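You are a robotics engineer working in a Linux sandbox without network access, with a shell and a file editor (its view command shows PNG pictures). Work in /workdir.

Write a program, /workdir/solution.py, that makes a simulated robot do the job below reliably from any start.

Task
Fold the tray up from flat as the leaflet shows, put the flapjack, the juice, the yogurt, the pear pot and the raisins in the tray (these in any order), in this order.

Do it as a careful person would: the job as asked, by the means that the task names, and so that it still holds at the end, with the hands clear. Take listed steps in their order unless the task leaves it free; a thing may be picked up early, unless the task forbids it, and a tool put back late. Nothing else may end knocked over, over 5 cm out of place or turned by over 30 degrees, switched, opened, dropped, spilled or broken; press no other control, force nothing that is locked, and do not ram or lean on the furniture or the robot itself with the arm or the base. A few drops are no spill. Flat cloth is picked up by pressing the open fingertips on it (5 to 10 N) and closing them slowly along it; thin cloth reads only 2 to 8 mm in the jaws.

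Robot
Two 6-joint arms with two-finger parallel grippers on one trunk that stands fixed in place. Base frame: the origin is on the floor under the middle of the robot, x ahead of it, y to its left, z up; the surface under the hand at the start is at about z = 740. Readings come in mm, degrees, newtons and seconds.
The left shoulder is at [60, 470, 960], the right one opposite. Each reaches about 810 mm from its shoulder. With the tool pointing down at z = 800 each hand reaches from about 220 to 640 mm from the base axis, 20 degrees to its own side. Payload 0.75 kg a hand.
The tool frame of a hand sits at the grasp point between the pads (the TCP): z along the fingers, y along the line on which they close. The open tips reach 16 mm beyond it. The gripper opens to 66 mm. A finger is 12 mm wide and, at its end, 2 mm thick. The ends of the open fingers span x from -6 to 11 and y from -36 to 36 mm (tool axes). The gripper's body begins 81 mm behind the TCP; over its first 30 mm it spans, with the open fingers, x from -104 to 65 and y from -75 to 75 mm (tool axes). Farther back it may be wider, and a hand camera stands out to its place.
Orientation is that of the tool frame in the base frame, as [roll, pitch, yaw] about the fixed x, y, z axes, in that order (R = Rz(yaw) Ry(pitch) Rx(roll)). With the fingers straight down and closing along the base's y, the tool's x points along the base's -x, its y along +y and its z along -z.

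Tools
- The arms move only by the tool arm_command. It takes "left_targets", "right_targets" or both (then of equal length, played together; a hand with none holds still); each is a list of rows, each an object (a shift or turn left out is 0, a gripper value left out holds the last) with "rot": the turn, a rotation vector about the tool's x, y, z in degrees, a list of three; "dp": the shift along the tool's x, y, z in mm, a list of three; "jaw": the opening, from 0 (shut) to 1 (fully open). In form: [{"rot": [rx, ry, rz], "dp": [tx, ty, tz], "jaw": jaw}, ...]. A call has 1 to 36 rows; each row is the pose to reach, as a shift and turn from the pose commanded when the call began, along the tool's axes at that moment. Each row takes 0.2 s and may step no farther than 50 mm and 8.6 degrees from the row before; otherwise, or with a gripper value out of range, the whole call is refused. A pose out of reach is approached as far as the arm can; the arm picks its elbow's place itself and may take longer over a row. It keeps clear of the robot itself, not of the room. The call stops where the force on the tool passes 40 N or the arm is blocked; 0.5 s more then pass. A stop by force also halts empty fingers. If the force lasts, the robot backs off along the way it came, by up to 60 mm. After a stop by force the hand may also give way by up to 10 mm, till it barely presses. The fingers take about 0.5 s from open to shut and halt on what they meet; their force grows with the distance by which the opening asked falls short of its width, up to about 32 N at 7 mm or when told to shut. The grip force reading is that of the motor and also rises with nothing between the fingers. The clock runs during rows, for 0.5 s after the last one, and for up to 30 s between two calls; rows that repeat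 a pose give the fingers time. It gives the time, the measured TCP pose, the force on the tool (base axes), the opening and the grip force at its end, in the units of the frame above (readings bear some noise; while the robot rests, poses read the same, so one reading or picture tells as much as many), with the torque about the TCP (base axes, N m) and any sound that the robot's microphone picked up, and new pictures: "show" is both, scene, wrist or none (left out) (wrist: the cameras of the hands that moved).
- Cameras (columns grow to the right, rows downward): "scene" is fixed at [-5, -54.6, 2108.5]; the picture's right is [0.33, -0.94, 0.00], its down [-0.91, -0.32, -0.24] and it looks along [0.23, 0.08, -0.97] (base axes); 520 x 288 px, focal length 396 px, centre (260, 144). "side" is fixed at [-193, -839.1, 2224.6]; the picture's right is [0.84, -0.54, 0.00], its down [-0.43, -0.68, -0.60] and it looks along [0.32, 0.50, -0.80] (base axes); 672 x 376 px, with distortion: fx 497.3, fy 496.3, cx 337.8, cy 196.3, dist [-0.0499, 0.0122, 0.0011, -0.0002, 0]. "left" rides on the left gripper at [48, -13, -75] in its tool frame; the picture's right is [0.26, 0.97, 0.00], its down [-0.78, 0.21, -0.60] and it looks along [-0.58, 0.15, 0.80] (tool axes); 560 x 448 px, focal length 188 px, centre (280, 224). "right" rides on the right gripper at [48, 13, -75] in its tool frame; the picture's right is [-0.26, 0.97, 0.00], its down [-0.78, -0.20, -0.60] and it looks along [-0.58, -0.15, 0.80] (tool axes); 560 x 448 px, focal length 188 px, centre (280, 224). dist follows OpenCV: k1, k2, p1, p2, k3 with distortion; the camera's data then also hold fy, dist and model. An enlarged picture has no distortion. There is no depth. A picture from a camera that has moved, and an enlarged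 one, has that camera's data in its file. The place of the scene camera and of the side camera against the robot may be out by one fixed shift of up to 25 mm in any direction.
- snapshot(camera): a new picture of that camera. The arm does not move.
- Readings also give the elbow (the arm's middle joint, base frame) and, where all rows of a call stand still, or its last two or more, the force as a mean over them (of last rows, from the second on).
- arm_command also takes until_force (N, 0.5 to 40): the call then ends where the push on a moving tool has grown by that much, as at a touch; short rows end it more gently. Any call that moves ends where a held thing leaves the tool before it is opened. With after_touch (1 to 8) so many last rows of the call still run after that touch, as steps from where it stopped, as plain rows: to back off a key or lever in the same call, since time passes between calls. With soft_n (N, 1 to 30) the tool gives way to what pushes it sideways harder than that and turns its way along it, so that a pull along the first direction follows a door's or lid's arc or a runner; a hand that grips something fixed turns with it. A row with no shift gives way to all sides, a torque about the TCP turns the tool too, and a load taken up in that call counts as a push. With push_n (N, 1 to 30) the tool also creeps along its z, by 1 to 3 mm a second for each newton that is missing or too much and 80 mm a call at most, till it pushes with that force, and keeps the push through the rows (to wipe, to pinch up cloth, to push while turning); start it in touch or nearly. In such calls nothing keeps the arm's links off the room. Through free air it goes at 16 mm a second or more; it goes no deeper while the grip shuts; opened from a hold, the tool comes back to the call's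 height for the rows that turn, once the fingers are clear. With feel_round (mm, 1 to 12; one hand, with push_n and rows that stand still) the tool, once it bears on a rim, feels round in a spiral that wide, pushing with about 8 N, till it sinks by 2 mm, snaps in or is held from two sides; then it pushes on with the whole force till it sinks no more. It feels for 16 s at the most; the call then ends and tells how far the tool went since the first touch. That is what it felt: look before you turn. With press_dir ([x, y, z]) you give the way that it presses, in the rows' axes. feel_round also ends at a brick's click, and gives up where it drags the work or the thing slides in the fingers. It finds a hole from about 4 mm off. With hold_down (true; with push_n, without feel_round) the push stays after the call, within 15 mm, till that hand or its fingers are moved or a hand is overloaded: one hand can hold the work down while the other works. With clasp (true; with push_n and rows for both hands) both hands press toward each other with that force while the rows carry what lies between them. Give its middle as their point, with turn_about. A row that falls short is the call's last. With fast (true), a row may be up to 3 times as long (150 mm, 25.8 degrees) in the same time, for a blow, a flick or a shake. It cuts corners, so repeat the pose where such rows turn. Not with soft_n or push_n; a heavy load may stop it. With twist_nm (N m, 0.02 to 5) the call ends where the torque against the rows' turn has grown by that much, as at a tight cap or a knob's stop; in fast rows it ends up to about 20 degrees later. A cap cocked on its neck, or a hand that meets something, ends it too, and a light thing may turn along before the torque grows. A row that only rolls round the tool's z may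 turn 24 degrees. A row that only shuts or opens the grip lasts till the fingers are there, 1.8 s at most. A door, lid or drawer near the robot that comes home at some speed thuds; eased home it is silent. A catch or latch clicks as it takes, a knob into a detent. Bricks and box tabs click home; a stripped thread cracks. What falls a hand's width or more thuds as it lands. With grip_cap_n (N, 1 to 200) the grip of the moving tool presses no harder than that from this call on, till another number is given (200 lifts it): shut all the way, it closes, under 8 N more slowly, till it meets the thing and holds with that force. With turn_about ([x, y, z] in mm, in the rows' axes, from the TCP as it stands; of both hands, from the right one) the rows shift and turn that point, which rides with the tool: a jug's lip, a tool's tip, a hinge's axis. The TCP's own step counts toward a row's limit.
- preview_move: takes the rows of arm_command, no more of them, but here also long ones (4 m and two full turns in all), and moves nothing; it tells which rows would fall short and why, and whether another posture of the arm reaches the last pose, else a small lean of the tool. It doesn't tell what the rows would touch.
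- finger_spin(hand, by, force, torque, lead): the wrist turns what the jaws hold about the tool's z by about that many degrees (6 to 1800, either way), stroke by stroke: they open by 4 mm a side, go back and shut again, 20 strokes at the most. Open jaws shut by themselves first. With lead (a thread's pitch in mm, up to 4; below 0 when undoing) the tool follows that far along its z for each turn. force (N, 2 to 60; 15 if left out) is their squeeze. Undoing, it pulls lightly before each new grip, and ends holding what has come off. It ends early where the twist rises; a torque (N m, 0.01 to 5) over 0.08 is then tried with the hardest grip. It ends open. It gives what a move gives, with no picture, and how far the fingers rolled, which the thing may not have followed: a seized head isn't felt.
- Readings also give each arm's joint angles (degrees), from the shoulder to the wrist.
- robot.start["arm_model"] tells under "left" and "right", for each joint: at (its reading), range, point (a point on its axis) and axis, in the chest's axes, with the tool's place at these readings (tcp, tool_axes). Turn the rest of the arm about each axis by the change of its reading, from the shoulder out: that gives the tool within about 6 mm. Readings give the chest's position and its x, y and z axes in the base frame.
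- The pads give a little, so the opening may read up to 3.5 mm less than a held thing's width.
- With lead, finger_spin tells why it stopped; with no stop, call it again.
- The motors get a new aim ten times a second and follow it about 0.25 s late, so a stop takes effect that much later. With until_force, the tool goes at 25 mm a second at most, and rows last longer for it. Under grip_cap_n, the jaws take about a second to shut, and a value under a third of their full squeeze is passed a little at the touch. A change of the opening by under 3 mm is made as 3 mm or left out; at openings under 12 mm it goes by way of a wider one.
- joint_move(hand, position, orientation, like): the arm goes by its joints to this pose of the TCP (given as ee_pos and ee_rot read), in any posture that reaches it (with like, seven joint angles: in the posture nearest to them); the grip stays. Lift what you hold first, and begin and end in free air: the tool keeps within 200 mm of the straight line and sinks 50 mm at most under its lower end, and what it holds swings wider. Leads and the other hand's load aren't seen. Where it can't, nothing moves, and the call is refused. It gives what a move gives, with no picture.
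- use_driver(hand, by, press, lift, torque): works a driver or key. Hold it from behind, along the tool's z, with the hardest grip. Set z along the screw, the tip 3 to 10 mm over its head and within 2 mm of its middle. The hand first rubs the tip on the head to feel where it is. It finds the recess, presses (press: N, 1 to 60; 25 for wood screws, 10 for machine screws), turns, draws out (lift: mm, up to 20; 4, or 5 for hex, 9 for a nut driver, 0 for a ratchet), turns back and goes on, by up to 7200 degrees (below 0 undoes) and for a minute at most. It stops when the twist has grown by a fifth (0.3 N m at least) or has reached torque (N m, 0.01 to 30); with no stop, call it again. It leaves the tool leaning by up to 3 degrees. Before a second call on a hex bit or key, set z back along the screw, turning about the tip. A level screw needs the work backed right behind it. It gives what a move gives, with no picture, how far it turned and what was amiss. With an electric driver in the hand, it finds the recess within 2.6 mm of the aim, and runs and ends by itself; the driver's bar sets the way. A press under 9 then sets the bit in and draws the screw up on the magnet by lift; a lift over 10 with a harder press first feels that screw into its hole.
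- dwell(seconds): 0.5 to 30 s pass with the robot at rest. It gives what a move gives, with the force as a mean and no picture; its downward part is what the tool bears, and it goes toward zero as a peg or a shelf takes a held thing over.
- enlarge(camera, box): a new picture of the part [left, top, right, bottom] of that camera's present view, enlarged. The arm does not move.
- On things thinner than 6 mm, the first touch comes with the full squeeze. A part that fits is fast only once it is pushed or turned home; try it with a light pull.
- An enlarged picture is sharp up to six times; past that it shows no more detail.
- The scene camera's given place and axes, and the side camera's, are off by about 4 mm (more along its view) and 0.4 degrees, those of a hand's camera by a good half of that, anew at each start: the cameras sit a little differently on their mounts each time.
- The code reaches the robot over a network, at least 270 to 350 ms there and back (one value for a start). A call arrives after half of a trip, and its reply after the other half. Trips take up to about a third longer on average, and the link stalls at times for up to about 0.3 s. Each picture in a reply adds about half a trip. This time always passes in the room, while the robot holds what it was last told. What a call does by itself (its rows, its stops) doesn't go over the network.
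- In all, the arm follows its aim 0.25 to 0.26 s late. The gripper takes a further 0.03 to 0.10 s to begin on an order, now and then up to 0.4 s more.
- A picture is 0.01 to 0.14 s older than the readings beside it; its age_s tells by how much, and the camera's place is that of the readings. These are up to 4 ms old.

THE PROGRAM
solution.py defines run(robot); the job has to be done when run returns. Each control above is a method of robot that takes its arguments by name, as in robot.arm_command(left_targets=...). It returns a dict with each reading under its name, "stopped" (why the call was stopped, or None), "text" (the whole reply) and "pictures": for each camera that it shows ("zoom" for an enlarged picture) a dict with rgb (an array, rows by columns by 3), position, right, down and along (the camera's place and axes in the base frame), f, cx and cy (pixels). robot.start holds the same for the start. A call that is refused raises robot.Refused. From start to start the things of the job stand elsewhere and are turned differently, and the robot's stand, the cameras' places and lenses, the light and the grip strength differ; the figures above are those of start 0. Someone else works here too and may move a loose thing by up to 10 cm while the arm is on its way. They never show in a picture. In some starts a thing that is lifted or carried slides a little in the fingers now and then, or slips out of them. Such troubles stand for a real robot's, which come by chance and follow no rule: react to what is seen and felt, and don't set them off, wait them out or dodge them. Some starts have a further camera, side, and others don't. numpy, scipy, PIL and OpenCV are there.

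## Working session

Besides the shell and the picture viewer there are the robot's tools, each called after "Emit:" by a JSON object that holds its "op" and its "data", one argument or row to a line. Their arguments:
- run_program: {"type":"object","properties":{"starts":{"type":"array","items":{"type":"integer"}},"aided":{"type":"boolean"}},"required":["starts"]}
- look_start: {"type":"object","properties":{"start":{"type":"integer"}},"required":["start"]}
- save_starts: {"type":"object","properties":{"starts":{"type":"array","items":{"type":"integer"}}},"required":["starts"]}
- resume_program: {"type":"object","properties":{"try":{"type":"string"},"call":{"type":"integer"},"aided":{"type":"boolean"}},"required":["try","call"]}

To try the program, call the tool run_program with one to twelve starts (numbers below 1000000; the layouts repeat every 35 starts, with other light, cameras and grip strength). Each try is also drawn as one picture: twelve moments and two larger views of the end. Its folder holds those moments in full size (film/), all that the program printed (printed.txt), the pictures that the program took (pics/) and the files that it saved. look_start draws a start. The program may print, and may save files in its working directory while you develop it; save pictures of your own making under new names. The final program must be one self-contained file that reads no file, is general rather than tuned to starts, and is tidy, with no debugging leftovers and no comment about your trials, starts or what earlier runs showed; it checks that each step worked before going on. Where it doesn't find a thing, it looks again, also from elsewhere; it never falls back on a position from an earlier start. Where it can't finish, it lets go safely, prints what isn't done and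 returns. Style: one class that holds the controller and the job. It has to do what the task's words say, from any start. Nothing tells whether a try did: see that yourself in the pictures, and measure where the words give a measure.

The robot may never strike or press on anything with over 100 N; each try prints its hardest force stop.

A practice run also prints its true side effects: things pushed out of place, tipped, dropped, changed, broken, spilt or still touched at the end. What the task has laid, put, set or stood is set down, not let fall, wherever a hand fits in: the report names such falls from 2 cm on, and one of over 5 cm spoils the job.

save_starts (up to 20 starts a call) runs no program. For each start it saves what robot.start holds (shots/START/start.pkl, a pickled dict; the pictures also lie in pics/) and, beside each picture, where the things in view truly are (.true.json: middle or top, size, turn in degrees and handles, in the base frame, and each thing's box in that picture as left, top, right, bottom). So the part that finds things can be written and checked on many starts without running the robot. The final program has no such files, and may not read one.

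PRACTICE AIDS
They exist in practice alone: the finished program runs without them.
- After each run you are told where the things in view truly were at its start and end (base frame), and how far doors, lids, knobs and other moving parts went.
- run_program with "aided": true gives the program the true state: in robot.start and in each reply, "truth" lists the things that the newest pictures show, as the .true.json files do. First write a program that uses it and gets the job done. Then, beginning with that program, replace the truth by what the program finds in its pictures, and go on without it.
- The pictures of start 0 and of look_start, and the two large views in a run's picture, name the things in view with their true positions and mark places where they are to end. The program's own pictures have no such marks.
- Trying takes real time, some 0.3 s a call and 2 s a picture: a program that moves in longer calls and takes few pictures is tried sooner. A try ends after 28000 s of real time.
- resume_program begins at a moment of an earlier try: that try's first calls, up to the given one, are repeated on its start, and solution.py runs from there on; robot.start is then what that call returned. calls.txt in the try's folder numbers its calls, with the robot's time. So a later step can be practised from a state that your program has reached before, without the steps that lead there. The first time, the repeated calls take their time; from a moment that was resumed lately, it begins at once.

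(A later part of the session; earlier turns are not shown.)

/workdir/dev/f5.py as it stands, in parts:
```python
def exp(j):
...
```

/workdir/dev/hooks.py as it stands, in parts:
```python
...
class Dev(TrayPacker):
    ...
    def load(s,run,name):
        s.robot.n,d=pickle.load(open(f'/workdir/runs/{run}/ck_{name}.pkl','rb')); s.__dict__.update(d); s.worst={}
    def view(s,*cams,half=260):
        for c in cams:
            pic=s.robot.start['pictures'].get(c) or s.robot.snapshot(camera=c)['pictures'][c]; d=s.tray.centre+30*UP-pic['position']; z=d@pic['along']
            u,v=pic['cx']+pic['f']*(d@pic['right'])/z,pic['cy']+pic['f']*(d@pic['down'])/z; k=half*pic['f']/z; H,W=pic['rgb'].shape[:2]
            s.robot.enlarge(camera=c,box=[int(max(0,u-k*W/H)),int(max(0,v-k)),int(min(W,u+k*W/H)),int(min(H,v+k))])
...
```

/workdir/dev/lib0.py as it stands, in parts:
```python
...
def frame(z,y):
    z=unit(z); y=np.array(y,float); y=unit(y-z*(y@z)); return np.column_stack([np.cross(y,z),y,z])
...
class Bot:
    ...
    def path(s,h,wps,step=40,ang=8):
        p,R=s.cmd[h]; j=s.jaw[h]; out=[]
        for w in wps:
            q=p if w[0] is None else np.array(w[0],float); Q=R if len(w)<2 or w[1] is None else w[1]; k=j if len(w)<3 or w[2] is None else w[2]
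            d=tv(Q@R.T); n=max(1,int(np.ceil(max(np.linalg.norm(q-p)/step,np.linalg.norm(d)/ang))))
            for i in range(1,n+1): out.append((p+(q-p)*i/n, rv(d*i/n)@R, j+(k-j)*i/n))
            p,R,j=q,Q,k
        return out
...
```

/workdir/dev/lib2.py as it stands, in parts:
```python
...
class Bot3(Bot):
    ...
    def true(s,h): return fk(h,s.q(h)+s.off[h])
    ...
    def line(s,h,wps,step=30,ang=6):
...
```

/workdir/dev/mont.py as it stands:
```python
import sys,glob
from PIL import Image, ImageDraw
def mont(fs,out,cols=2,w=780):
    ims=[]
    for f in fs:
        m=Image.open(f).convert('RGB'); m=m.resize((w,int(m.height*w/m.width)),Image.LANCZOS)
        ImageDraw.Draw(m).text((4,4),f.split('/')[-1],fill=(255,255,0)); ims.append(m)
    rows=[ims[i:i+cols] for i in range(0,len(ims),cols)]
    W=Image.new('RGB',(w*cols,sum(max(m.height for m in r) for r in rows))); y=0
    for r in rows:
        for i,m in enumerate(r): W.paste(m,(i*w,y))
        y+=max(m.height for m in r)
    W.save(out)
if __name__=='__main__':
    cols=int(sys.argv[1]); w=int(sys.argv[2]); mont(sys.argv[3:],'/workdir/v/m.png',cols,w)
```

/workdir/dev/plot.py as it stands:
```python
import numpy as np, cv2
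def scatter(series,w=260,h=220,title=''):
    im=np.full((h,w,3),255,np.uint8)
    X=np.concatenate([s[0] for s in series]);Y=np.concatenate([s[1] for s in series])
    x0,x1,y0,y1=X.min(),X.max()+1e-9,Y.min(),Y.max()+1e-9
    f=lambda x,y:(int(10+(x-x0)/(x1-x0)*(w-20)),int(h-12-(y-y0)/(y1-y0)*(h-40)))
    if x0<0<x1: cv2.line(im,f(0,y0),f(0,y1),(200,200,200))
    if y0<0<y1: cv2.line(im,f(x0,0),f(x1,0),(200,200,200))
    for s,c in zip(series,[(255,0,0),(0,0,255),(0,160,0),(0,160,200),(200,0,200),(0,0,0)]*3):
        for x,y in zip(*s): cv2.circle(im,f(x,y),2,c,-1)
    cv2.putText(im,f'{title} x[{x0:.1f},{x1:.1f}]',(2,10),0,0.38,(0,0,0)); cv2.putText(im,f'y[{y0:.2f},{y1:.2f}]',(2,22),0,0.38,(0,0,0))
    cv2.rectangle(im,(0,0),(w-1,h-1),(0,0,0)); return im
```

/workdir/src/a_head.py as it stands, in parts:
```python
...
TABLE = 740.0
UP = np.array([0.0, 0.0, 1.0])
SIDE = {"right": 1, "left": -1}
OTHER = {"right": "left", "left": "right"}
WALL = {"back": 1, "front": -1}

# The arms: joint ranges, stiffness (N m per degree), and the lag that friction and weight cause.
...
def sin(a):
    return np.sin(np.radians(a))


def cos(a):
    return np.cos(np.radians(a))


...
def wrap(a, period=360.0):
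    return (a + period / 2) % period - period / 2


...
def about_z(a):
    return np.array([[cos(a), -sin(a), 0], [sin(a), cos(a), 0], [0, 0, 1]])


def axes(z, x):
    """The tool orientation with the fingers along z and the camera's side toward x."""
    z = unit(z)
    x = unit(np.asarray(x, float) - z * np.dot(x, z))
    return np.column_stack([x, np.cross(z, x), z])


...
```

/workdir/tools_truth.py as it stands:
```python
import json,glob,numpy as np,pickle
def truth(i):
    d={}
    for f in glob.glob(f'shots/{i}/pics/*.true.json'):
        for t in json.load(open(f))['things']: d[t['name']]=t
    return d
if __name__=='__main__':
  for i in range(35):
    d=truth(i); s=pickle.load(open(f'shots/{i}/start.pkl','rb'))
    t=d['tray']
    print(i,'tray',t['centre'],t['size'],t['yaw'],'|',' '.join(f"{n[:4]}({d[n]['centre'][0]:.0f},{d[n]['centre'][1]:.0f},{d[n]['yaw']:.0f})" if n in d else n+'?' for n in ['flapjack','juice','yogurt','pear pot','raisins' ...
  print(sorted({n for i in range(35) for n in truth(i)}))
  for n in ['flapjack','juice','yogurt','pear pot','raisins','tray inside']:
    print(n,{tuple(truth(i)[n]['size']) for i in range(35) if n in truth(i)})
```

```bash
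cd /workdir && python3 dev/mont.py 3 520 $(for i in 1 3 6 7 10 13 15 22 24 27 28 32; do cp shots/$i/pics/000_scene.png /tmp/s$i.png; echo /tmp/s$i.png; done); python3 - <<'EOF'
import sys; sys.path.insert(0,'/workdir')
from tools_truth import truth
import pickle, numpy as np
for i in range(35):
    d=truth(i); s=pickle.load(open(f'/workdir/shots/{i}/start.pkl','rb')); p=s['pictures']['scene']
    print(i,[(n[:4],*map(int,v['centre']),*map(int,v['size']),int(v['yaw'])) for n,v in d.items() if not n.startswith('tray') and n not in('flapjack','juice','yogurt','pear pot','raisins')],p['rgb'].shape[:2],int(p['f']),'dist' in p,'side' in s['pictures'])
EOF
```

```text
0 [] (288, 520) 395 False True
1 [] (288, 520) 349 False True
2 [] (288, 520) 393 False True
3 [] (288, 520) 357 False True
4 [] (288, 520) 342 False True
5 [] (288, 520) 340 False True
6 [] (288, 520) 395 False True
7 [] (288, 520) 380 False True
8 [] (288, 520) 351 False True
9 [] (288, 520) 395 False True
10 [] (288, 520) 316 False True
11 [('leaf', 662, -19, 873, 420, 193, 265, -97)] (288, 520) 395 False True
12 [] (288, 520) 369 False True
13 [] (288, 520) 242 False True
14 [] (288, 520) 365 False True
15 [] (288, 520) 306 False True
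16 [] (288, 520) 395 False True
17 [] (288, 520) 395 False True
18 [] (288, 520) 230 False True
19 [] (288, 520) 305 False True
20 [] (288, 520) 324 False True
21 [] (288, 520) 266 False True
22 [] (288, 520) 310 False True
23 [] (288, 520) 395 False True
24 [] (288, 520) 395 False True
25 [] (288, 520) 395 False True
26 [] (288, 520) 358 False True
27 [] (288, 520) 299 False True
28 [] (288, 520) 395 False True
29 [] (288, 520) 346 False True
30 [] (288, 520) 310 False True
31 [] (288, 520) 275 False True
32 [('disp', 764, 440, 810, 160, 160, 140, -100)] (288, 520) 390 False True
33 [] (288, 520) 298 False True
34 [] (288, 520) 395 False True
```

View /workdir/v/m.png

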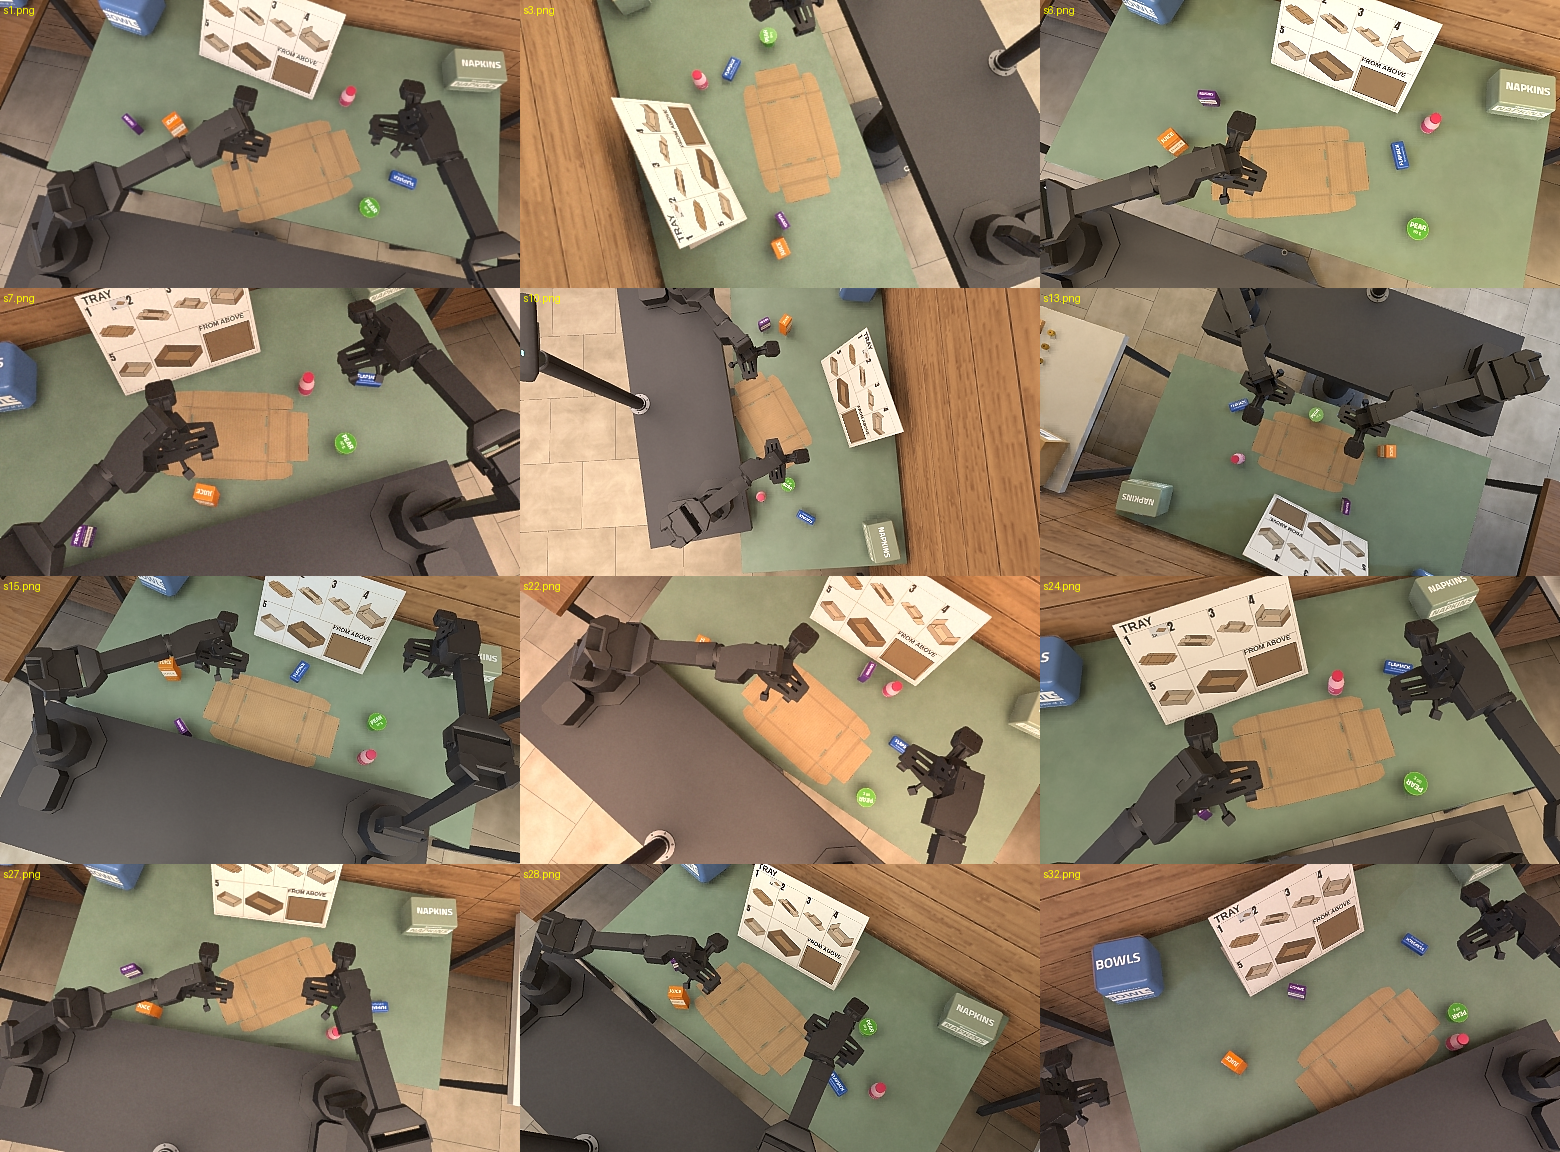

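```bash
cd /workdir && for f in dev/t3.py dev/t4.py dev/t5.py; do echo "# $f"; cat $f; done | cut -c1-220; ls runs/*/*.pkl | grep -v ck_; python3 - <<'EOF'
import pickle
s=pickle.load(open('/workdir/shots/1/start.pkl','rb'))
print(s.keys())
for k,p in s['pictures'].items(): print(k,{a:(b if a!='rgb' else b.shape) for a,b in p.items()})
EOF
```

```text
# dev/t3.py
import sys; sys.path.insert(0,'dev')
from lib0 import *
from plot import *
np.set_printoptions(precision=2)
def jac(h,q):
    p,R=fk(h,q); J=[]
    for i in range(6):
        d=np.zeros(6); d[i]=0.01; a,A=fk(h,q+d); J.append(np.concatenate([(a-p)/1000/np.radians(.01),tv(A@R.T)/.01]))
    return np.array(J).T
rows=[]
for st in (31,4):
    out=pickle.load(open(f'runs/011_start{st}/fr.pkl','rb')); S=[];S2=[]
    for h in ('right','left'):
        Q=np.array([ik(h,*o[h]['pose']) for o in out]); C=np.array([o[h]['qs'][-1] for o in out])
        print(sum(o[h]['short'] for o in out))
        tau=np.array([jac(h,q).T@np.concatenate([o[h]['F'],o[h]['M']]) for q,o in zip(Q,out)])
        S.append((np.clip(C[1:]-Q[:-1],-5,5),(C-Q)[1:])); S2.append(((C-Q),tau))
        print(st,h,[np.polyfit((C-Q)[:,j],tau[:,j],1) for j in range(6)])
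    rows.append(np.hstack([scatter([(a[:,j],b[:,j]) for a,b in S],title=f'{st} j{j} lag') for j in range(6)]))
    rows.append(np.hstack([scatter([(a[:,j],b[:,j]) for a,b in S2],title=f'{st} j{j} tau') for j in range(6)]))
cv2.imwrite('v/m.png',np.vstack(rows))
# dev/t4.py
import sys; sys.path.insert(0,'dev')
from lib0 import *
from plot import *
from scipy.optimize import least_squares
np.set_printoptions(precision=2)
rows=[]
for st in (31,4):
    out=pickle.load(open(f'runs/011_start{st}/fr.pkl','rb'))
    for h in ('right','left'):
        Q=np.array([ik(h,*o[h]['pose']) for o in out])
        Q2=np.array([o[h]['q'] for o in out]); print('pose vs joints',(Q-Q2).std(0))
        PS=[[fk(h,c) for c in o[h]['qs'][-2:]] for o in out]
        def res(x):
            E=[]
            for i in range(1,len(out)):
                q=Q2[i-1].copy()
                for p,R in PS[i]:
                    c=ik(h,p+R@x[12:15],R@rv(x[15:18]))+x[6:12]; q=np.clip(q,c-x[:6],c+x[:6])
                a,A=fk(h,q); b,B=fk(h,Q2[i])
                E.append(np.r_[b-a,5*tv(B@A.T)])
            return np.r_[np.array(E).ravel(),x[6:]*.3]
        r=least_squares(res,np.r_[np.ones(6)*.3,np.zeros(12)],max_nfev=12); E=r.fun[:-12].reshape(-1,6)/[1,1,1,5,5,5]
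        print(st,h,r.x,E.std(0))
        t=np.arange(1,len(out))
        rows.append(np.hstack([scatter([(t[t%3==0],E[t%3==0,j]),(t[t%3>0],E[t%3>0,j])],title=f'{st}{h} c{j}') for j in range(6)]))
cv2.imwrite('v/m.png',np.vstack(rows))
# dev/t5.py
exec(open('dev/lib0.py').read())
np.set_printoptions(precision=2)
def jac(h,q):
    p,R=fk(h,q); J=np.zeros((6,6))
    for i in range(6):
        d=np.zeros(6); d[i]=0.01; p2,R2=fk(h,q+d)
        J[:3,i]=(p2-p)/1000/np.radians(0.01); J[3:,i]=tv(R2@R.T)/0.01
    return J
for st in (31,4):
    d=pickle.load(open(f'runs/011_start{st}/fr.pkl','rb'))
    for h in ('left','right'):
        D=[];T=[]
        for e in d:
            e=e[h]
            if e['short']: continue
            q=ik(h,*e['pose']); D.append(np.radians(q-e['qs'][-1])); T.append(jac(h,q).T@np.r_[e['F'],e['M']])
        D=np.array(D);T=np.array(T)
        out=[]
        for j in range(6):
            A=np.c_[D[:,j],np.ones(len(D))]; x,*_=np.linalg.lstsq(A,T[:,j],rcond=None)
            out.append((x[0],x[1],np.std(A@x-T[:,j]),np.std(T[:,j])))
        print(st,h); print(np.array(out).T)
runs/005_start2/fingers.pkl
runs/006_start2/fingers.pkl
runs/010_start31/cal.pkl
runs/010_start4/cal.pkl
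runs/011_start31/fr.pkl
runs/011_start4/fr.pkl
runs/016_start31/log.pkl
runs/017_start31/log.pkl
runs/018_start31/log.pkl
runs/019_start31/log.pkl
runs/020_start31/log.pkl
runs/021_start31/log.pkl
runs/022_start31/log.pkl
runs/023_start31/log.pkl
runs/024_start31/log.pkl
runs/025_start31/log.pkl
runs/026_start31/log.pkl
runs/027_start31/log.pkl
runs/028_start31/log.pkl
runs/029_start31/log.pkl
runs/030_start31/log.pkl
dict_keys(['stopped', 'text', 't', 'left_ee_pos', 'left_ee_rot', 'left_ft_force', 'left_wrist_torque', 'left_grip_width', 'left_finger_force', 'left_joint angles', 'left_elbow', 'right_ee_pos', 'right_ee_rot', 'right_ft_force', 'right_wrist_torque', 'right_grip_width', 'right_finger_force', 'right_joint angles', 'right_elbow', 'chest position', 'chest axes', 'pictures', 'arm_model'])
scene {'position': array([ 154.8,  -30.7, 1831.3]), 'right': array([ 0.1878, -0.9822,  0.    ]), 'down': array([-0.9414, -0.18  , -0.2854]), 'along': array([ 0.2803,  0.0536, -0.9584]), 'f': 349.6, 'cx': 260.0, 'cy': 144.0, 'age_s': 0.022, 'rgb': (288, 520, 3)}
right {'position': array([ 405.9, -293. , 1072.2]), 'right': array([ 0.2533,  0.9674, -0.0077]), 'down': array([ 0.7845, -0.2007,  0.5867]), 'along': array([ 0.5661, -0.1547, -0.8097]), 'f': 188.5, 'cx': 280.0, 'cy': 224.0, 'age_s': 0.031, 'rgb': (448, 560, 3)}
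left {'position': array([ 302.5,   42.9, 1100.7]), 'right': array([-0.2553,  0.9667,  0.014 ]), 'down': array([0.7815, 0.1978, 0.5918]), 'along': array([ 0.5694,  0.1621, -0.806 ]), 'f': 188.5, 'cx': 280.0, 'cy': 224.0, 'age_s': 0.015, 'rgb': (448, 560, 3)}
side {'position': array([ 357.9,  804.1, 1439.7]), 'right': array([-0.9919, -0.1267,  0.    ]), 'down': array([-0.0819,  0.6408, -0.7633]), 'along': array([ 0.0967, -0.7571, -0.6461]), 'f': 407.1, 'cx': 337.8, 'cy': 196.3, 'fy': 406.3, 'dist': array([-0.0499,  0.0122,  0.0011, -0.0002,  0.    ]), 'model': 'radial', 'age_s': 0.048, 'rgb': (376, 672, 3)}
```

```bash
cd /workdir && cat dev/t2.py | cut -c1-240; python3 dev/t2.py 2>&1 | tail -30; python3 - <<'EOF'
import pickle
d=pickle.load(open('/workdir/runs/010_start31/cal.pkl','rb'))
print(type(d),len(d)); e=d[0] if isinstance(d,list) else d
print({k:type(v) for k,v in e.items()} if isinstance(e,dict) else [type(x) for x in e])
EOF
```

```text
import sys; sys.path.insert(0,'dev')
from lib0 import *
exec(open('dev/pnp0.py').read())
np.set_printoptions(precision=2)
for st in (31,4):
  out,c,R=pickle.load(open(f'runs/010_start{st}/cal.pkl','rb'))
  for h in ('right','left'):
    D=[]
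    for o in out[5:]:
        if o[0]!=h: continue
        p,Q,e,n,m=true_tool(o[1],o[2],c,R)
        if np.linalg.norm(p-o[2][0])<30: D.append((ik(h,*o[2]),p,Q,np.delete(o[3],2)))
    print('ik vs joint',np.abs([d[0]-d[3] for d in D]).max(0))
    for mode in (0,1,2):
        def res(x):
            r=[]
            for q,p,Q,_ in D:
                a,A=fk(h,q+x[:6]); a=a+A@x[6:9]*(mode>0)+x[12:15]*(mode>1); A=A@rv(x[9:12]*(mode>0))
                r+=list(a-p)+list(tv(A@Q.T)*3)
            return np.concatenate([r,x[:6]/10,x[6:9]/3,x[9:12]/.3,x[12:]/8])
        r=least_squares(res,np.zeros(15)); e=r.fun[:-15].reshape(-1,6)
        print(st,h,mode,r.x,'rms',np.sqrt((e**2).mean(0))/[1,1,1,3,3,3])
ik vs joint [0.06 0.09 0.12 0.27 0.14 0.26]
31 right 0 [ 0.29  1.37 -1.63 -2.09  1.75  2.07  0.    0.    0.    0.    0.    0.    0.    0.    0.  ] rms [2.01 2.29 0.9  0.28 0.27 0.16]
31 right 1 [ 0.52  0.87 -1.27 -2.19  1.68  2.36 -3.31 -0.68  2.4  -0.09  0.25  0.    0.    0.    0.  ] rms [0.75 0.58 0.43 0.17 0.2  0.19]
31 right 2 [ 0.64 -0.5   0.4  -2.15  1.4   2.41 -3.33 -0.82  2.41 -0.11  0.24  0.    5.74  4.02 -2.92] rms [0.7  0.43 0.22 0.12 0.2  0.16]
ik vs joint [0.07 0.13 0.2  0.1  0.15 0.09]
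31 left 0 [ 0.16  0.88 -1.69 -1.67  2.04 -1.35  0.    0.    0.    0.    0.    0.    0.    0.    0.  ] rms [1.84 2.36 0.86 0.25 0.43 0.33]
31 left 1 [ 0.27  0.54 -1.13 -1.75  1.87 -1.23 -2.05 -2.47  0.22 -0.03  0.09  0.    0.    0.    0.  ] rms [1.36 0.72 0.71 0.2  0.42 0.33]
31 left 2 [ 0.2  -1.5   1.4  -1.73  1.43 -1.33 -2.08 -2.24  1.06 -0.01  0.1   0.    4.72 -6.79 -4.99] rms [1.24 0.62 0.57 0.17 0.4  0.31]
ik vs joint [0.06 0.11 0.15 0.17 0.18 0.18]
4 right 0 [-2.   -0.2   0.26  4.8   0.18  2.7   0.    0.    0.    0.    0.    0.    0.    0.    0.  ] rms [0.74 1.73 1.23 0.25 0.19 0.42]
4 right 1 [-1.99 -0.6   0.45  4.73  0.25  2.78 -0.83 -0.01  2.7  -0.04  0.12  0.    0.    0.    0.  ] rms [0.55 1.37 1.2  0.16 0.18 0.45]
4 right 2 [-1.61 -2.36  1.97  4.77  0.36  3.16 -0.93 -0.07  0.66  0.02  0.09  0.    6.69  2.14 -9.68] rms [0.3  1.19 1.04 0.13 0.14 0.45]
ik vs joint [0.07 0.12 0.12 0.13 0.13 0.13]
4 left 0 [ 1.33 -0.7   1.5  -1.88 -3.64 -4.57  0.    0.    0.    0.    0.    0.    0.    0.    0.  ] rms [2.29 2.33 1.76 0.27 0.34 0.53]
4 left 1 [ 1.58 -0.89  1.71 -1.86 -3.89 -4.34 -2.8   2.32  0.55 -0.26  0.2   0.    0.    0.    0.  ] rms [1.02 0.81 1.56 0.18 0.38 0.49]
4 left 2 [ 0.16 -1.37  2.12 -1.87 -3.6  -5.68 -2.89  2.19  0.69 -0.14  0.24  0.01 -7.43 -9.74 -1.73] rms [0.77 0.37 1.54 0.1  0.19 0.49]
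<class 'tuple'> 3
[<class 'list'>, <class 'numpy.ndarray'>, <class 'numpy.ndarray'>]
```

```bash
cd /workdir && cat > dev/col.py <<'EOF'
import sys,json,pickle,glob,cv2,numpy as np
sys.path.insert(0,'/workdir')
def load(i):
    s=pickle.load(open(f'/workdir/shots/{i}/start.pkl','rb')); out=[]
    for c,p in s['pictures'].items():
        T={t['name']:t for t in json.load(open(f'/workdir/shots/{i}/pics/000_{c}.true.json'))['things']}
        out.append((c,p,T))
    return out
def logc(rgb):
    L=np.log(cv2.GaussianBlur(rgb.astype(np.float32),(0,0),0.6)+6); return np.dstack([L[...,0]-L[...,1],L[...,2]-L[...,1],L.mean(2)])
def table(C):
    m=(C[...,0]<0.02)&(C[...,1]<C[...,0]*0.3-0.03)&(C[...,2]>3.9)
    return np.median(C[m],0),m.mean()
if __name__=='__main__':
    np.set_printoptions(precision=2,suppress=True,linewidth=200)
    S=160; im=np.full((6*S,6*S,3),40,np.uint8); im2=im.copy()
    col={'flapjack':(255,120,0),'juice':(0,140,255),'yogurt':(150,80,255),'pear pot':(0,255,0),'raisins':(255,0,180),'tray':(90,160,200)}
    rng=np.random.default_rng(0); tabs=[]
    for i in range(35):
        for c,p,T in load(i):
            if c=='side': continue
            C=logc(p['rgb']); t,fr=table(C); tabs.append([*t,fr]); D=C-t
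            for n in col:
                if n in T and 'box' in T[n]:
                    l,u,r,b=T[n]['box']; P=D[max(u,0):b,max(l,0):r].reshape(-1,3)
                    if len(P)<10: continue
                    for d in P[rng.integers(0,len(P),150)]:
                        cv2.circle(im,(int((d[0]*1.5+3)*S),int((3-d[1]*1.5)*S)),0,col[n],-1)
                        cv2.circle(im2,(int((d[0]*1.5+3)*S),int((3-d[2]*1.5)*S)),0,col[n],-1)
    tabs=np.array(tabs); print(tabs.mean(0),tabs.std(0),tabs.min(0),tabs.max(0))
    for I in (im,im2):
        for k in np.arange(-2,2.1,.5):
            v=int((k*1.5+3)*S); cv2.line(I,(v,0),(v,6*S),(80,80,80)); cv2.line(I,(0,v),(6*S,v),(80,80,80)); cv2.putText(I,f'{k}',(v,12),0,.4,(255,255,255)); cv2.putText(I,f'{-k}',(0,v),0,.4,(255,255,255))
    cv2.imwrite('/workdir/v/m.png',np.hstack([im[:,130:],im2[:,130:]]))
EOF
python3 dev/col.py
```

```text
[-0.04 -0.22  4.96  0.27] [0.03 0.04 0.12 0.08] [-0.17 -0.47  4.48  0.  ] [ 0.01 -0.1   5.22  0.53]
```

View /workdir/v/m.png

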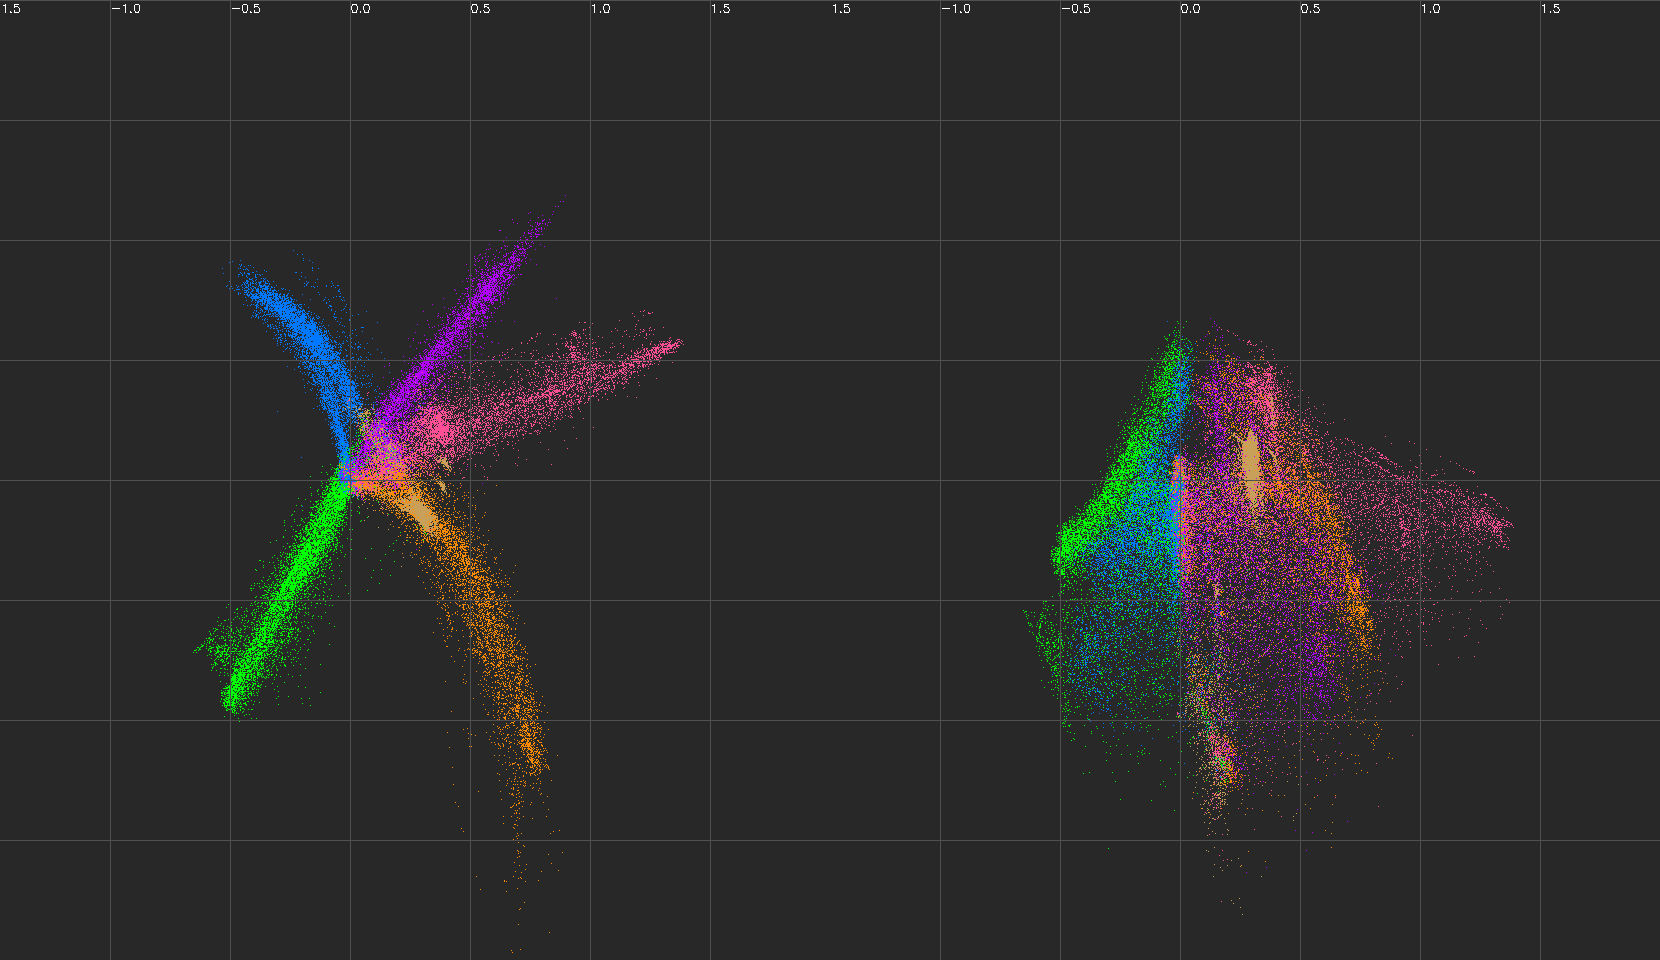

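```bash
cd /workdir && cat > src/b_shapes.py <<'EOF'
# ---------------------------------------------------------------- shapes, as lists of convex parts


def slab(origin, u, v, corners):
    """A piece of card whose corners are given along the unit vectors u and v."""
    face = origin + np.array(corners, float) @ [u, v]
    normal = 1.4 * np.cross(u, v)
    return np.vstack([face + normal, face - normal])


def tray_shape(folds):
    """The tray's panels for these crease angles; a crease that is not named lies flat."""
    X, Y, base = np.eye(3)[0], np.eye(3)[1], 1.4 * UP
    parts = [slab(base, X, Y, [(x, y) for x in (-113.2, 113.2) for y in (-76.5, 76.5)])]
    for s in (1, -1):
        a = folds.get(("wall", s), 0)
        foot, up, inward = base + 76.5 * s * Y, s * cos(a) * Y + sin(a) * UP, cos(a) * UP - s * sin(a) * Y
        parts.append(slab(foot, X, up, [(x, y) for x in (-110, 110) for y in (0, 53.3)]))
        for hand, e in SIDE.items():
            a = folds.get(("ear", hand, s), 0)
            parts.append(slab(foot + 110 * e * X, e * cos(a) * X + sin(a) * inward, up, EAR))
    for hand, e in SIDE.items():
        foot, a = base + 113.2 * e * X, 0
        for crease, length, near, far in FLAP:
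            a += folds.get((crease, hand), 0)
            along = e * cos(a) * X + sin(a) * UP
            parts.append(slab(foot, along, Y, [(0, -near), (0, near), (length, far), (length, -far)]))
            foot = foot + length * along
    return parts


def placed(parts, x, y, yaw):
    return [part @ about_z(yaw).T + [x, y, TABLE] for part in parts]


# ---------------------------------------------------------------- pictures


def colours(rgb, table):
    """Per-pixel masks of the table, the card and the foods, and the table's chroma in this picture."""
    log = np.log(cv2.GaussianBlur(rgb.astype(np.float32), (0, 0), 0.6) + 6)
    chroma, light = log[..., ::2] - log[..., 1:2], log.mean(2)
    lit = (light[::3, ::3] > 4.3) & (light[::3, ::3] < 5.35)
    samples, level = chroma[::3, ::3][lit], 4.95
    for radius in (0.12, 0.12, 0.1, 0.08, 0.06, 0.06):
        near = np.linalg.norm(samples - table, axis=1) < radius
        if near.sum() > 200:
            table, level = np.median(samples[near], axis=0), np.median(light[::3, ::3][lit][near])
    red, blue = np.moveaxis(chroma - table, 2, 0)
    tint, hue, light = np.hypot(red, blue), np.degrees(np.arctan2(blue, red)), light - level
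    masks = {"table": np.clip((0.22 - tint) / 0.14, 0, 1) * (light > -0.8),
             "tray": (red > 0.13) & (hue < 0) & (hue > -60) & (light > -1.3),
             "white": (np.hypot(red - 0.12, blue - 0.17) < 0.16) & (light > -0.15)}
    for name, food in FOODS.items():
        masks[name] = (np.abs(wrap(hue - food.hue[0])) < food.hue[1]) & (tint > food.tint)
    return {name: mask.astype(np.float32) for name, mask in masks.items()}, table


EOF
python3 - <<'EOF'
s=open('/workdir/src/a_head.py').read()
s=s.replace('''WALL = {"back": 1, "front": -1}
''','''
# The blank: an ear's outline, and the end flap's panels with their length and half widths.
EAR = [(0, 2.7), (69, 2.7), (72.5, 6.5), (72.5, 35), (48, 47.2), (0, 51.3)]
FLAP = [("outer", 53.2, 77.8, 77.8), ("top", 6.7, 73.7, 73.7), ("inner", 51.4, 73.7, 71.0)]

# The foods: hue (middle, half range) and least tint against the table.
FOODS = {
    "flapjack": SimpleNamespace(hue=(108, 22), tint=0.36),
    "pear pot": SimpleNamespace(hue=(-120, 25), tint=0.25),
    "raisins": SimpleNamespace(hue=(56, 12), tint=0.5),
    "yogurt": SimpleNamespace(hue=(26, 17), tint=0.38),
    "juice": SimpleNamespace(hue=(-55, 18), tint=0.72),
}
TABLE_CHROMA = np.array([-0.04, -0.22])
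''')
open('/workdir/src/a_head.py','w').write(s)
EOF
cat > dev/cview.py <<'EOF'
import sys; sys.path.insert(0,'/workdir')
exec(open('/workdir/src/a_head.py').read()+open('/workdir/src/b_shapes.py').read())
COL={'table':(0,70,0),'tray':(150,110,60),'white':(255,255,255),'flapjack':(0,100,255),'pear pot':(0,255,0),'raisins':(180,0,255),'yogurt':(255,60,120),'juice':(255,160,0)}
def paint(m):
    o=np.zeros(m['table'].shape+(3,),np.uint8)
    for k,c in COL.items(): o[m[k]>.5]=c
    return o
if __name__=='__main__':
    T=[]
    for f in sys.argv[1:]:
        rgb=cv2.imread(f)[...,::-1]; m,t=colours(rgb,TABLE_CHROMA); im=np.hstack([rgb,paint(m)]); im=cv2.resize(im,(800,int(im.shape[0]*800/im.shape[1])),interpolation=cv2.INTER_AREA)
        T.append(np.vstack([im,np.zeros((320-im.shape[0],800,3),np.uint8)]))
    if len(T)%2: T.append(T[0]*0)
    cv2.imwrite('/workdir/v/m.png',np.vstack([np.hstack(T[i:i+2]) for i in range(0,len(T),2)])[...,::-1])
EOF
python3 dev/cview.py shots/22/pics/000_scene.png shots/13/pics/000_scene.png shots/22/pics/000_right.png shots/13/pics/000_left.png shots/15/pics/000_right.png runs/038_start31/pics/225_right.png $(ls runs/044_start31/pics/*left.png | sed -n '2p;9p')
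```

```text
(no output)
```

View /workdir/v/m.png

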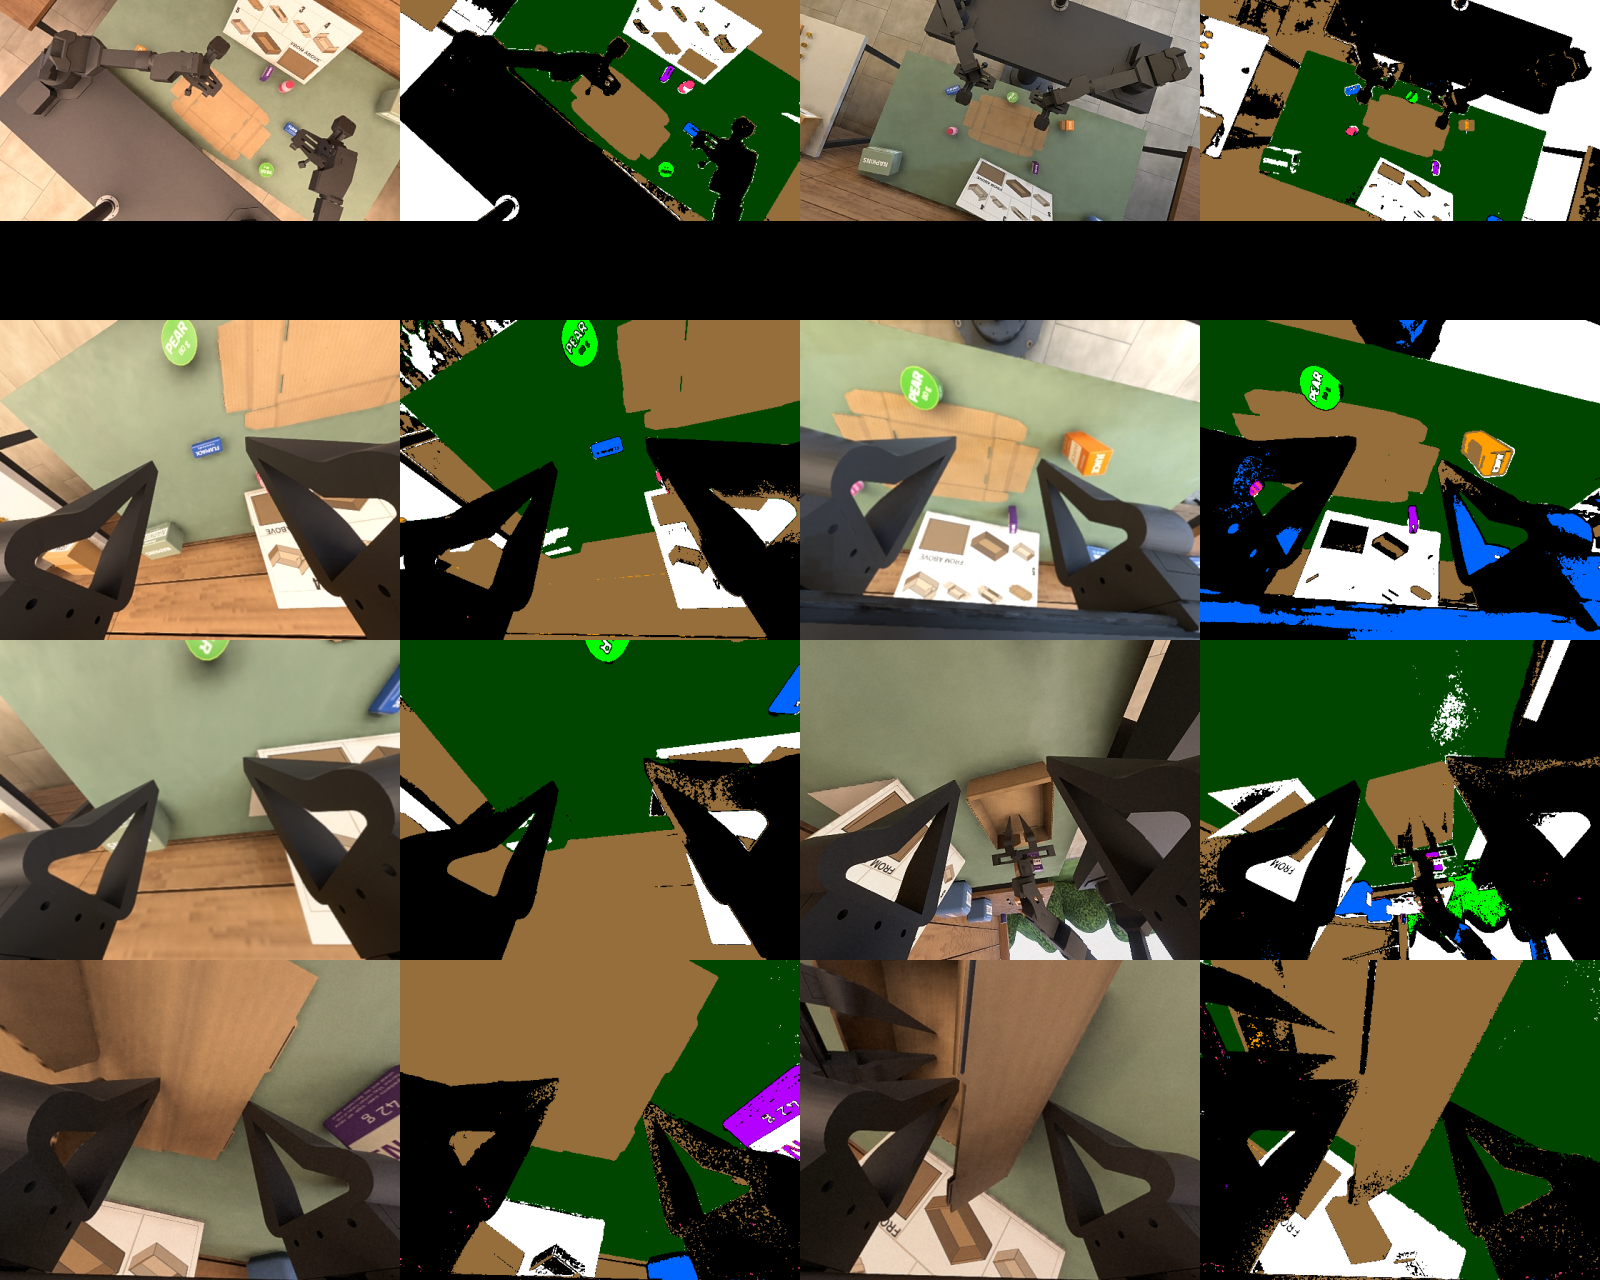

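```bash
cd /workdir && cat >> src/b_shapes.py <<'EOF'
def project(view, points):
    """Pixel places of points, which must lie in front of the camera."""
    local = (points - view.position) @ view.axes
    return view.centre + view.f * local[..., :2] / np.maximum(local[..., 2:], 8)


def sample(image, pixels):
    return map_coordinates(image, [pixels[..., 1], pixels[..., 0]], order=1)


def fill(size, outlines):
    """The mask covered by the convex hulls of these pixel sets."""
    mask = np.zeros(size, np.uint8)
    for pixels in outlines:
        cv2.fillConvexPoly(mask, cv2.convexHull((np.clip(pixels, -2e4, 2e4) * 16).astype(np.int32)), 1, shift=4)
    return mask


def agreement(view, name, parts):
    """By how many pixels the thing's own colour outweighs the table's inside its silhouette."""
    evidence = view.masks[name] - view.masks["table"]
    return cv2.sumElems(cv2.bitwise_and(evidence, evidence, mask=fill(evidence.shape, [project(view, p) for p in parts])))[0]


def search(view, name, shape, middle, radius, yaws, cell):
    """Slides a shape's silhouette over the table; gives its best pose and how well that matches (up to 1)."""
    def shadow(part):
        return view.position[:2] + (part - view.position)[:, :2] * ((view.position[2] - TABLE) / (view.position[2] - part[:, 2:]))
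    shadows = [[(shadow(part) - middle) / cell for part in placed(shape, *middle, yaw)] for yaw in yaws]
    corners = np.vstack([np.vstack(parts) for parts in shadows])
    low, high, steps = np.floor(corners.min(0)) - 7, np.ceil(corners.max(0)) + 7, int(radius / cell)
    grid = np.stack(np.meshgrid(*(np.arange(a - steps, b + steps + 1) for a, b in zip(low, high))), -1) * cell + middle
    evidence = sample(view.masks[name] - view.masks["table"], project(view, np.dstack([grid, np.full(grid.shape[:2], TABLE)])))
    best = (-1, None)
    for yaw, parts in zip(yaws, shadows):
        inside = fill((high - low + 1).astype(int)[::-1], [part - low for part in parts])
        around = cv2.dilate(inside, np.ones((13, 13), np.uint8)) - inside
        template = (inside / inside.sum() - around / around.sum()).astype(np.float32) / 2
        _, score, _, at = cv2.minMaxLoc(cv2.matchTemplate(evidence, template, cv2.TM_CCORR))
        if score > best[0]:
            best = (score, np.r_[middle + (np.array(at) - steps) * cell, yaw])
    return best[1], best[0]


def match_outline(view, name, parts, reach):
    """Pairs points of the silhouette with the nearest place where the thing's colour ends on the table."""
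    pixels = [project(view, part) for part in parts]
    size = view.masks[name].shape
    first, second, share, normals, offset = [], [], [], [], 0
    for uv in pixels:
        hull = cv2.convexHull(uv.astype(np.float32), returnPoints=False)[:, 0]
        for a, b in zip(hull, np.roll(hull, -1)):
            side = uv[b] - uv[a]
            n = min(int(np.linalg.norm(side) / 4) + 1, 150)
            first += [offset + a] * n
            second += [offset + b] * n
            share += list((np.arange(n) + 0.5) / n)
            normals += [np.array([side[1], -side[0]]) / (np.linalg.norm(side) + 1e-9)] * n
        offset += len(uv)
    first, second, share, normals = np.array(first), np.array(second), np.array(share)[:, None], np.array(normals)
    vertices = np.vstack(parts)
    uv = project(view, vertices[first] * (1 - share) + vertices[second] * share)
    keep = (sample(view.open, uv) > 0.5) & (sample(fill(size, pixels), uv + 2 * normals) == 0)
    along = np.arange(-reach - 4, reach + 4.1, 0.5)
    lines = uv[keep, None] + along[:, None] * normals[keep, None]
    inside, outside = sample(view.masks[name], lines), sample(view.masks["table"], lines)
    at = np.arange(8, len(along) - 8)
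    step = outside[:, at + 2] - outside[:, at - 2]
    clean = np.minimum(np.maximum(inside[:, at - 4], inside[:, at - 8]), np.minimum(outside[:, at + 4], outside[:, at + 8]))
    score = (clean > 0.6) * step * np.exp(-(along[at] / reach) ** 2 / 2)
    best, found = at[score.argmax(1)], score.max(1) > 0.25
    window = np.take_along_axis(outside, best[:, None] + np.arange(-4, 5), 1)
    shift = along[best] + 2.25 - 0.5 * np.minimum(window / (window[:, -1:] + 1e-6), 1).sum(1)
    first, second, share, normals, uv = (a[keep][found] for a in (first, second, share, normals, uv))
    return SimpleNamespace(first=first, second=second, share=share, normals=normals,
                           pixels=uv + shift[found, None] * normals, sought=int(keep.sum()))


def misses(view, parts, pairs):
    """How far, in pixels, the silhouette's points lie outside the edges they are paired with."""
    vertices = np.vstack(parts)
    uv = project(view, vertices[pairs.first] * (1 - pairs.share) + vertices[pairs.second] * pairs.share)
    return np.sum((uv - pairs.pixels) * pairs.normals, 1)


def fit(name, scene, start, spread, reaches):
    """Adjusts the numbers from which `scene` makes views and parts till the outlines match the pictures.

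    Gives the numbers, the pairs of each view, and the share of the visible outline that matches.
    """
    x, swell = np.array(start, float), 0.0
    for reach in reaches:
        pairs = [match_outline(view, name, parts, reach) for view, parts in scene(x)]
        def residuals(y):
            return np.concatenate([misses(*seen, paired) + y[-1] for seen, paired in zip(scene(y[:-1]), pairs)]
                                  + [(y[:-1] - start) / spread, y[-1:] * 3])
        result = least_squares(residuals, np.r_[x, swell], loss="cauchy", f_scale=max(0.7, reach / 5), max_nfev=12)
        x, swell = result.x[:-1], result.x[-1]
    good = np.sum(np.abs(result.fun[:-len(result.x)]) < 1.5)
    return x, pairs, good / max(sum(paired.sought for paired in pairs), 20)


def box(low, high):
    return np.array([[x, y, z] for x in (low[0], high[0]) for y in (low[1], high[1]) for z in (low[2], high[2])], float)


def finger(side, opening):
    """The corners of one finger in the tool frame."""
    return np.array([[2.5 + x * half, side * (opening / 2 + y * thick), z] for x in (-1, 1) for y in (0, 1)
                     for z, half, thick in ((16, 6, 2), (-36, 21, 25), (-62, 22, 32))])


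EOF
cat > dev/t9.py <<'EOF'
exec(open('/workdir/dev/cview.py').read().split("if __name__")[0])
import pickle
T=[]
for i,h in((1,'right'),(1,'left'),(13,'right'),(22,'left')):
    s=pickle.load(open(f'/workdir/shots/{i}/start.pkl','rb')); p=s['pictures'][h]
    R=Rotation.from_euler('xyz',s[h+'_ee_rot'],degrees=True).as_matrix(); A=np.column_stack([p['right'],p['down'],p['along']])
    v=SimpleNamespace(position=R.T@(p['position']-s[h+'_ee_pos']),axes=R.T@A,f=p['f'],centre=np.array([p['cx'],p['cy']])-.5)
    print(v.position,v.axes.T.round(3).tolist())
    m=fill((448,560),[project(v,finger(k,66)) for k in(1,-1)]); im=p['rgb'].copy()
    cv2.drawContours(im,cv2.findContours(m,0,1)[0],-1,(255,0,0),1); T.append(im)
cv2.imwrite('/workdir/v/m.png',np.vstack([np.hstack(T[:2]),np.hstack(T[2:])])[...,::-1])
EOF
python3 dev/t9.py
```

```text
[ 48.50567005  11.51939832 -75.55371226] [[-0.255, 0.967, 0.001], [-0.777, -0.204, -0.596], [-0.576, -0.153, 0.803]]
[ 47.82923453 -12.57014231 -74.74460413] [[0.257, 0.966, 0.0], [-0.776, 0.206, -0.596], [-0.576, 0.153, 0.803]]
[ 48.50524796  11.7580258  -75.34712834] [[-0.257, 0.966, 0.001], [-0.776, -0.205, -0.596], [-0.576, -0.154, 0.803]]
[ 47.45183551 -12.35866851 -74.66857853] [[0.256, 0.967, 0.0], [-0.776, 0.206, -0.596], [-0.576, 0.152, 0.803]]
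```

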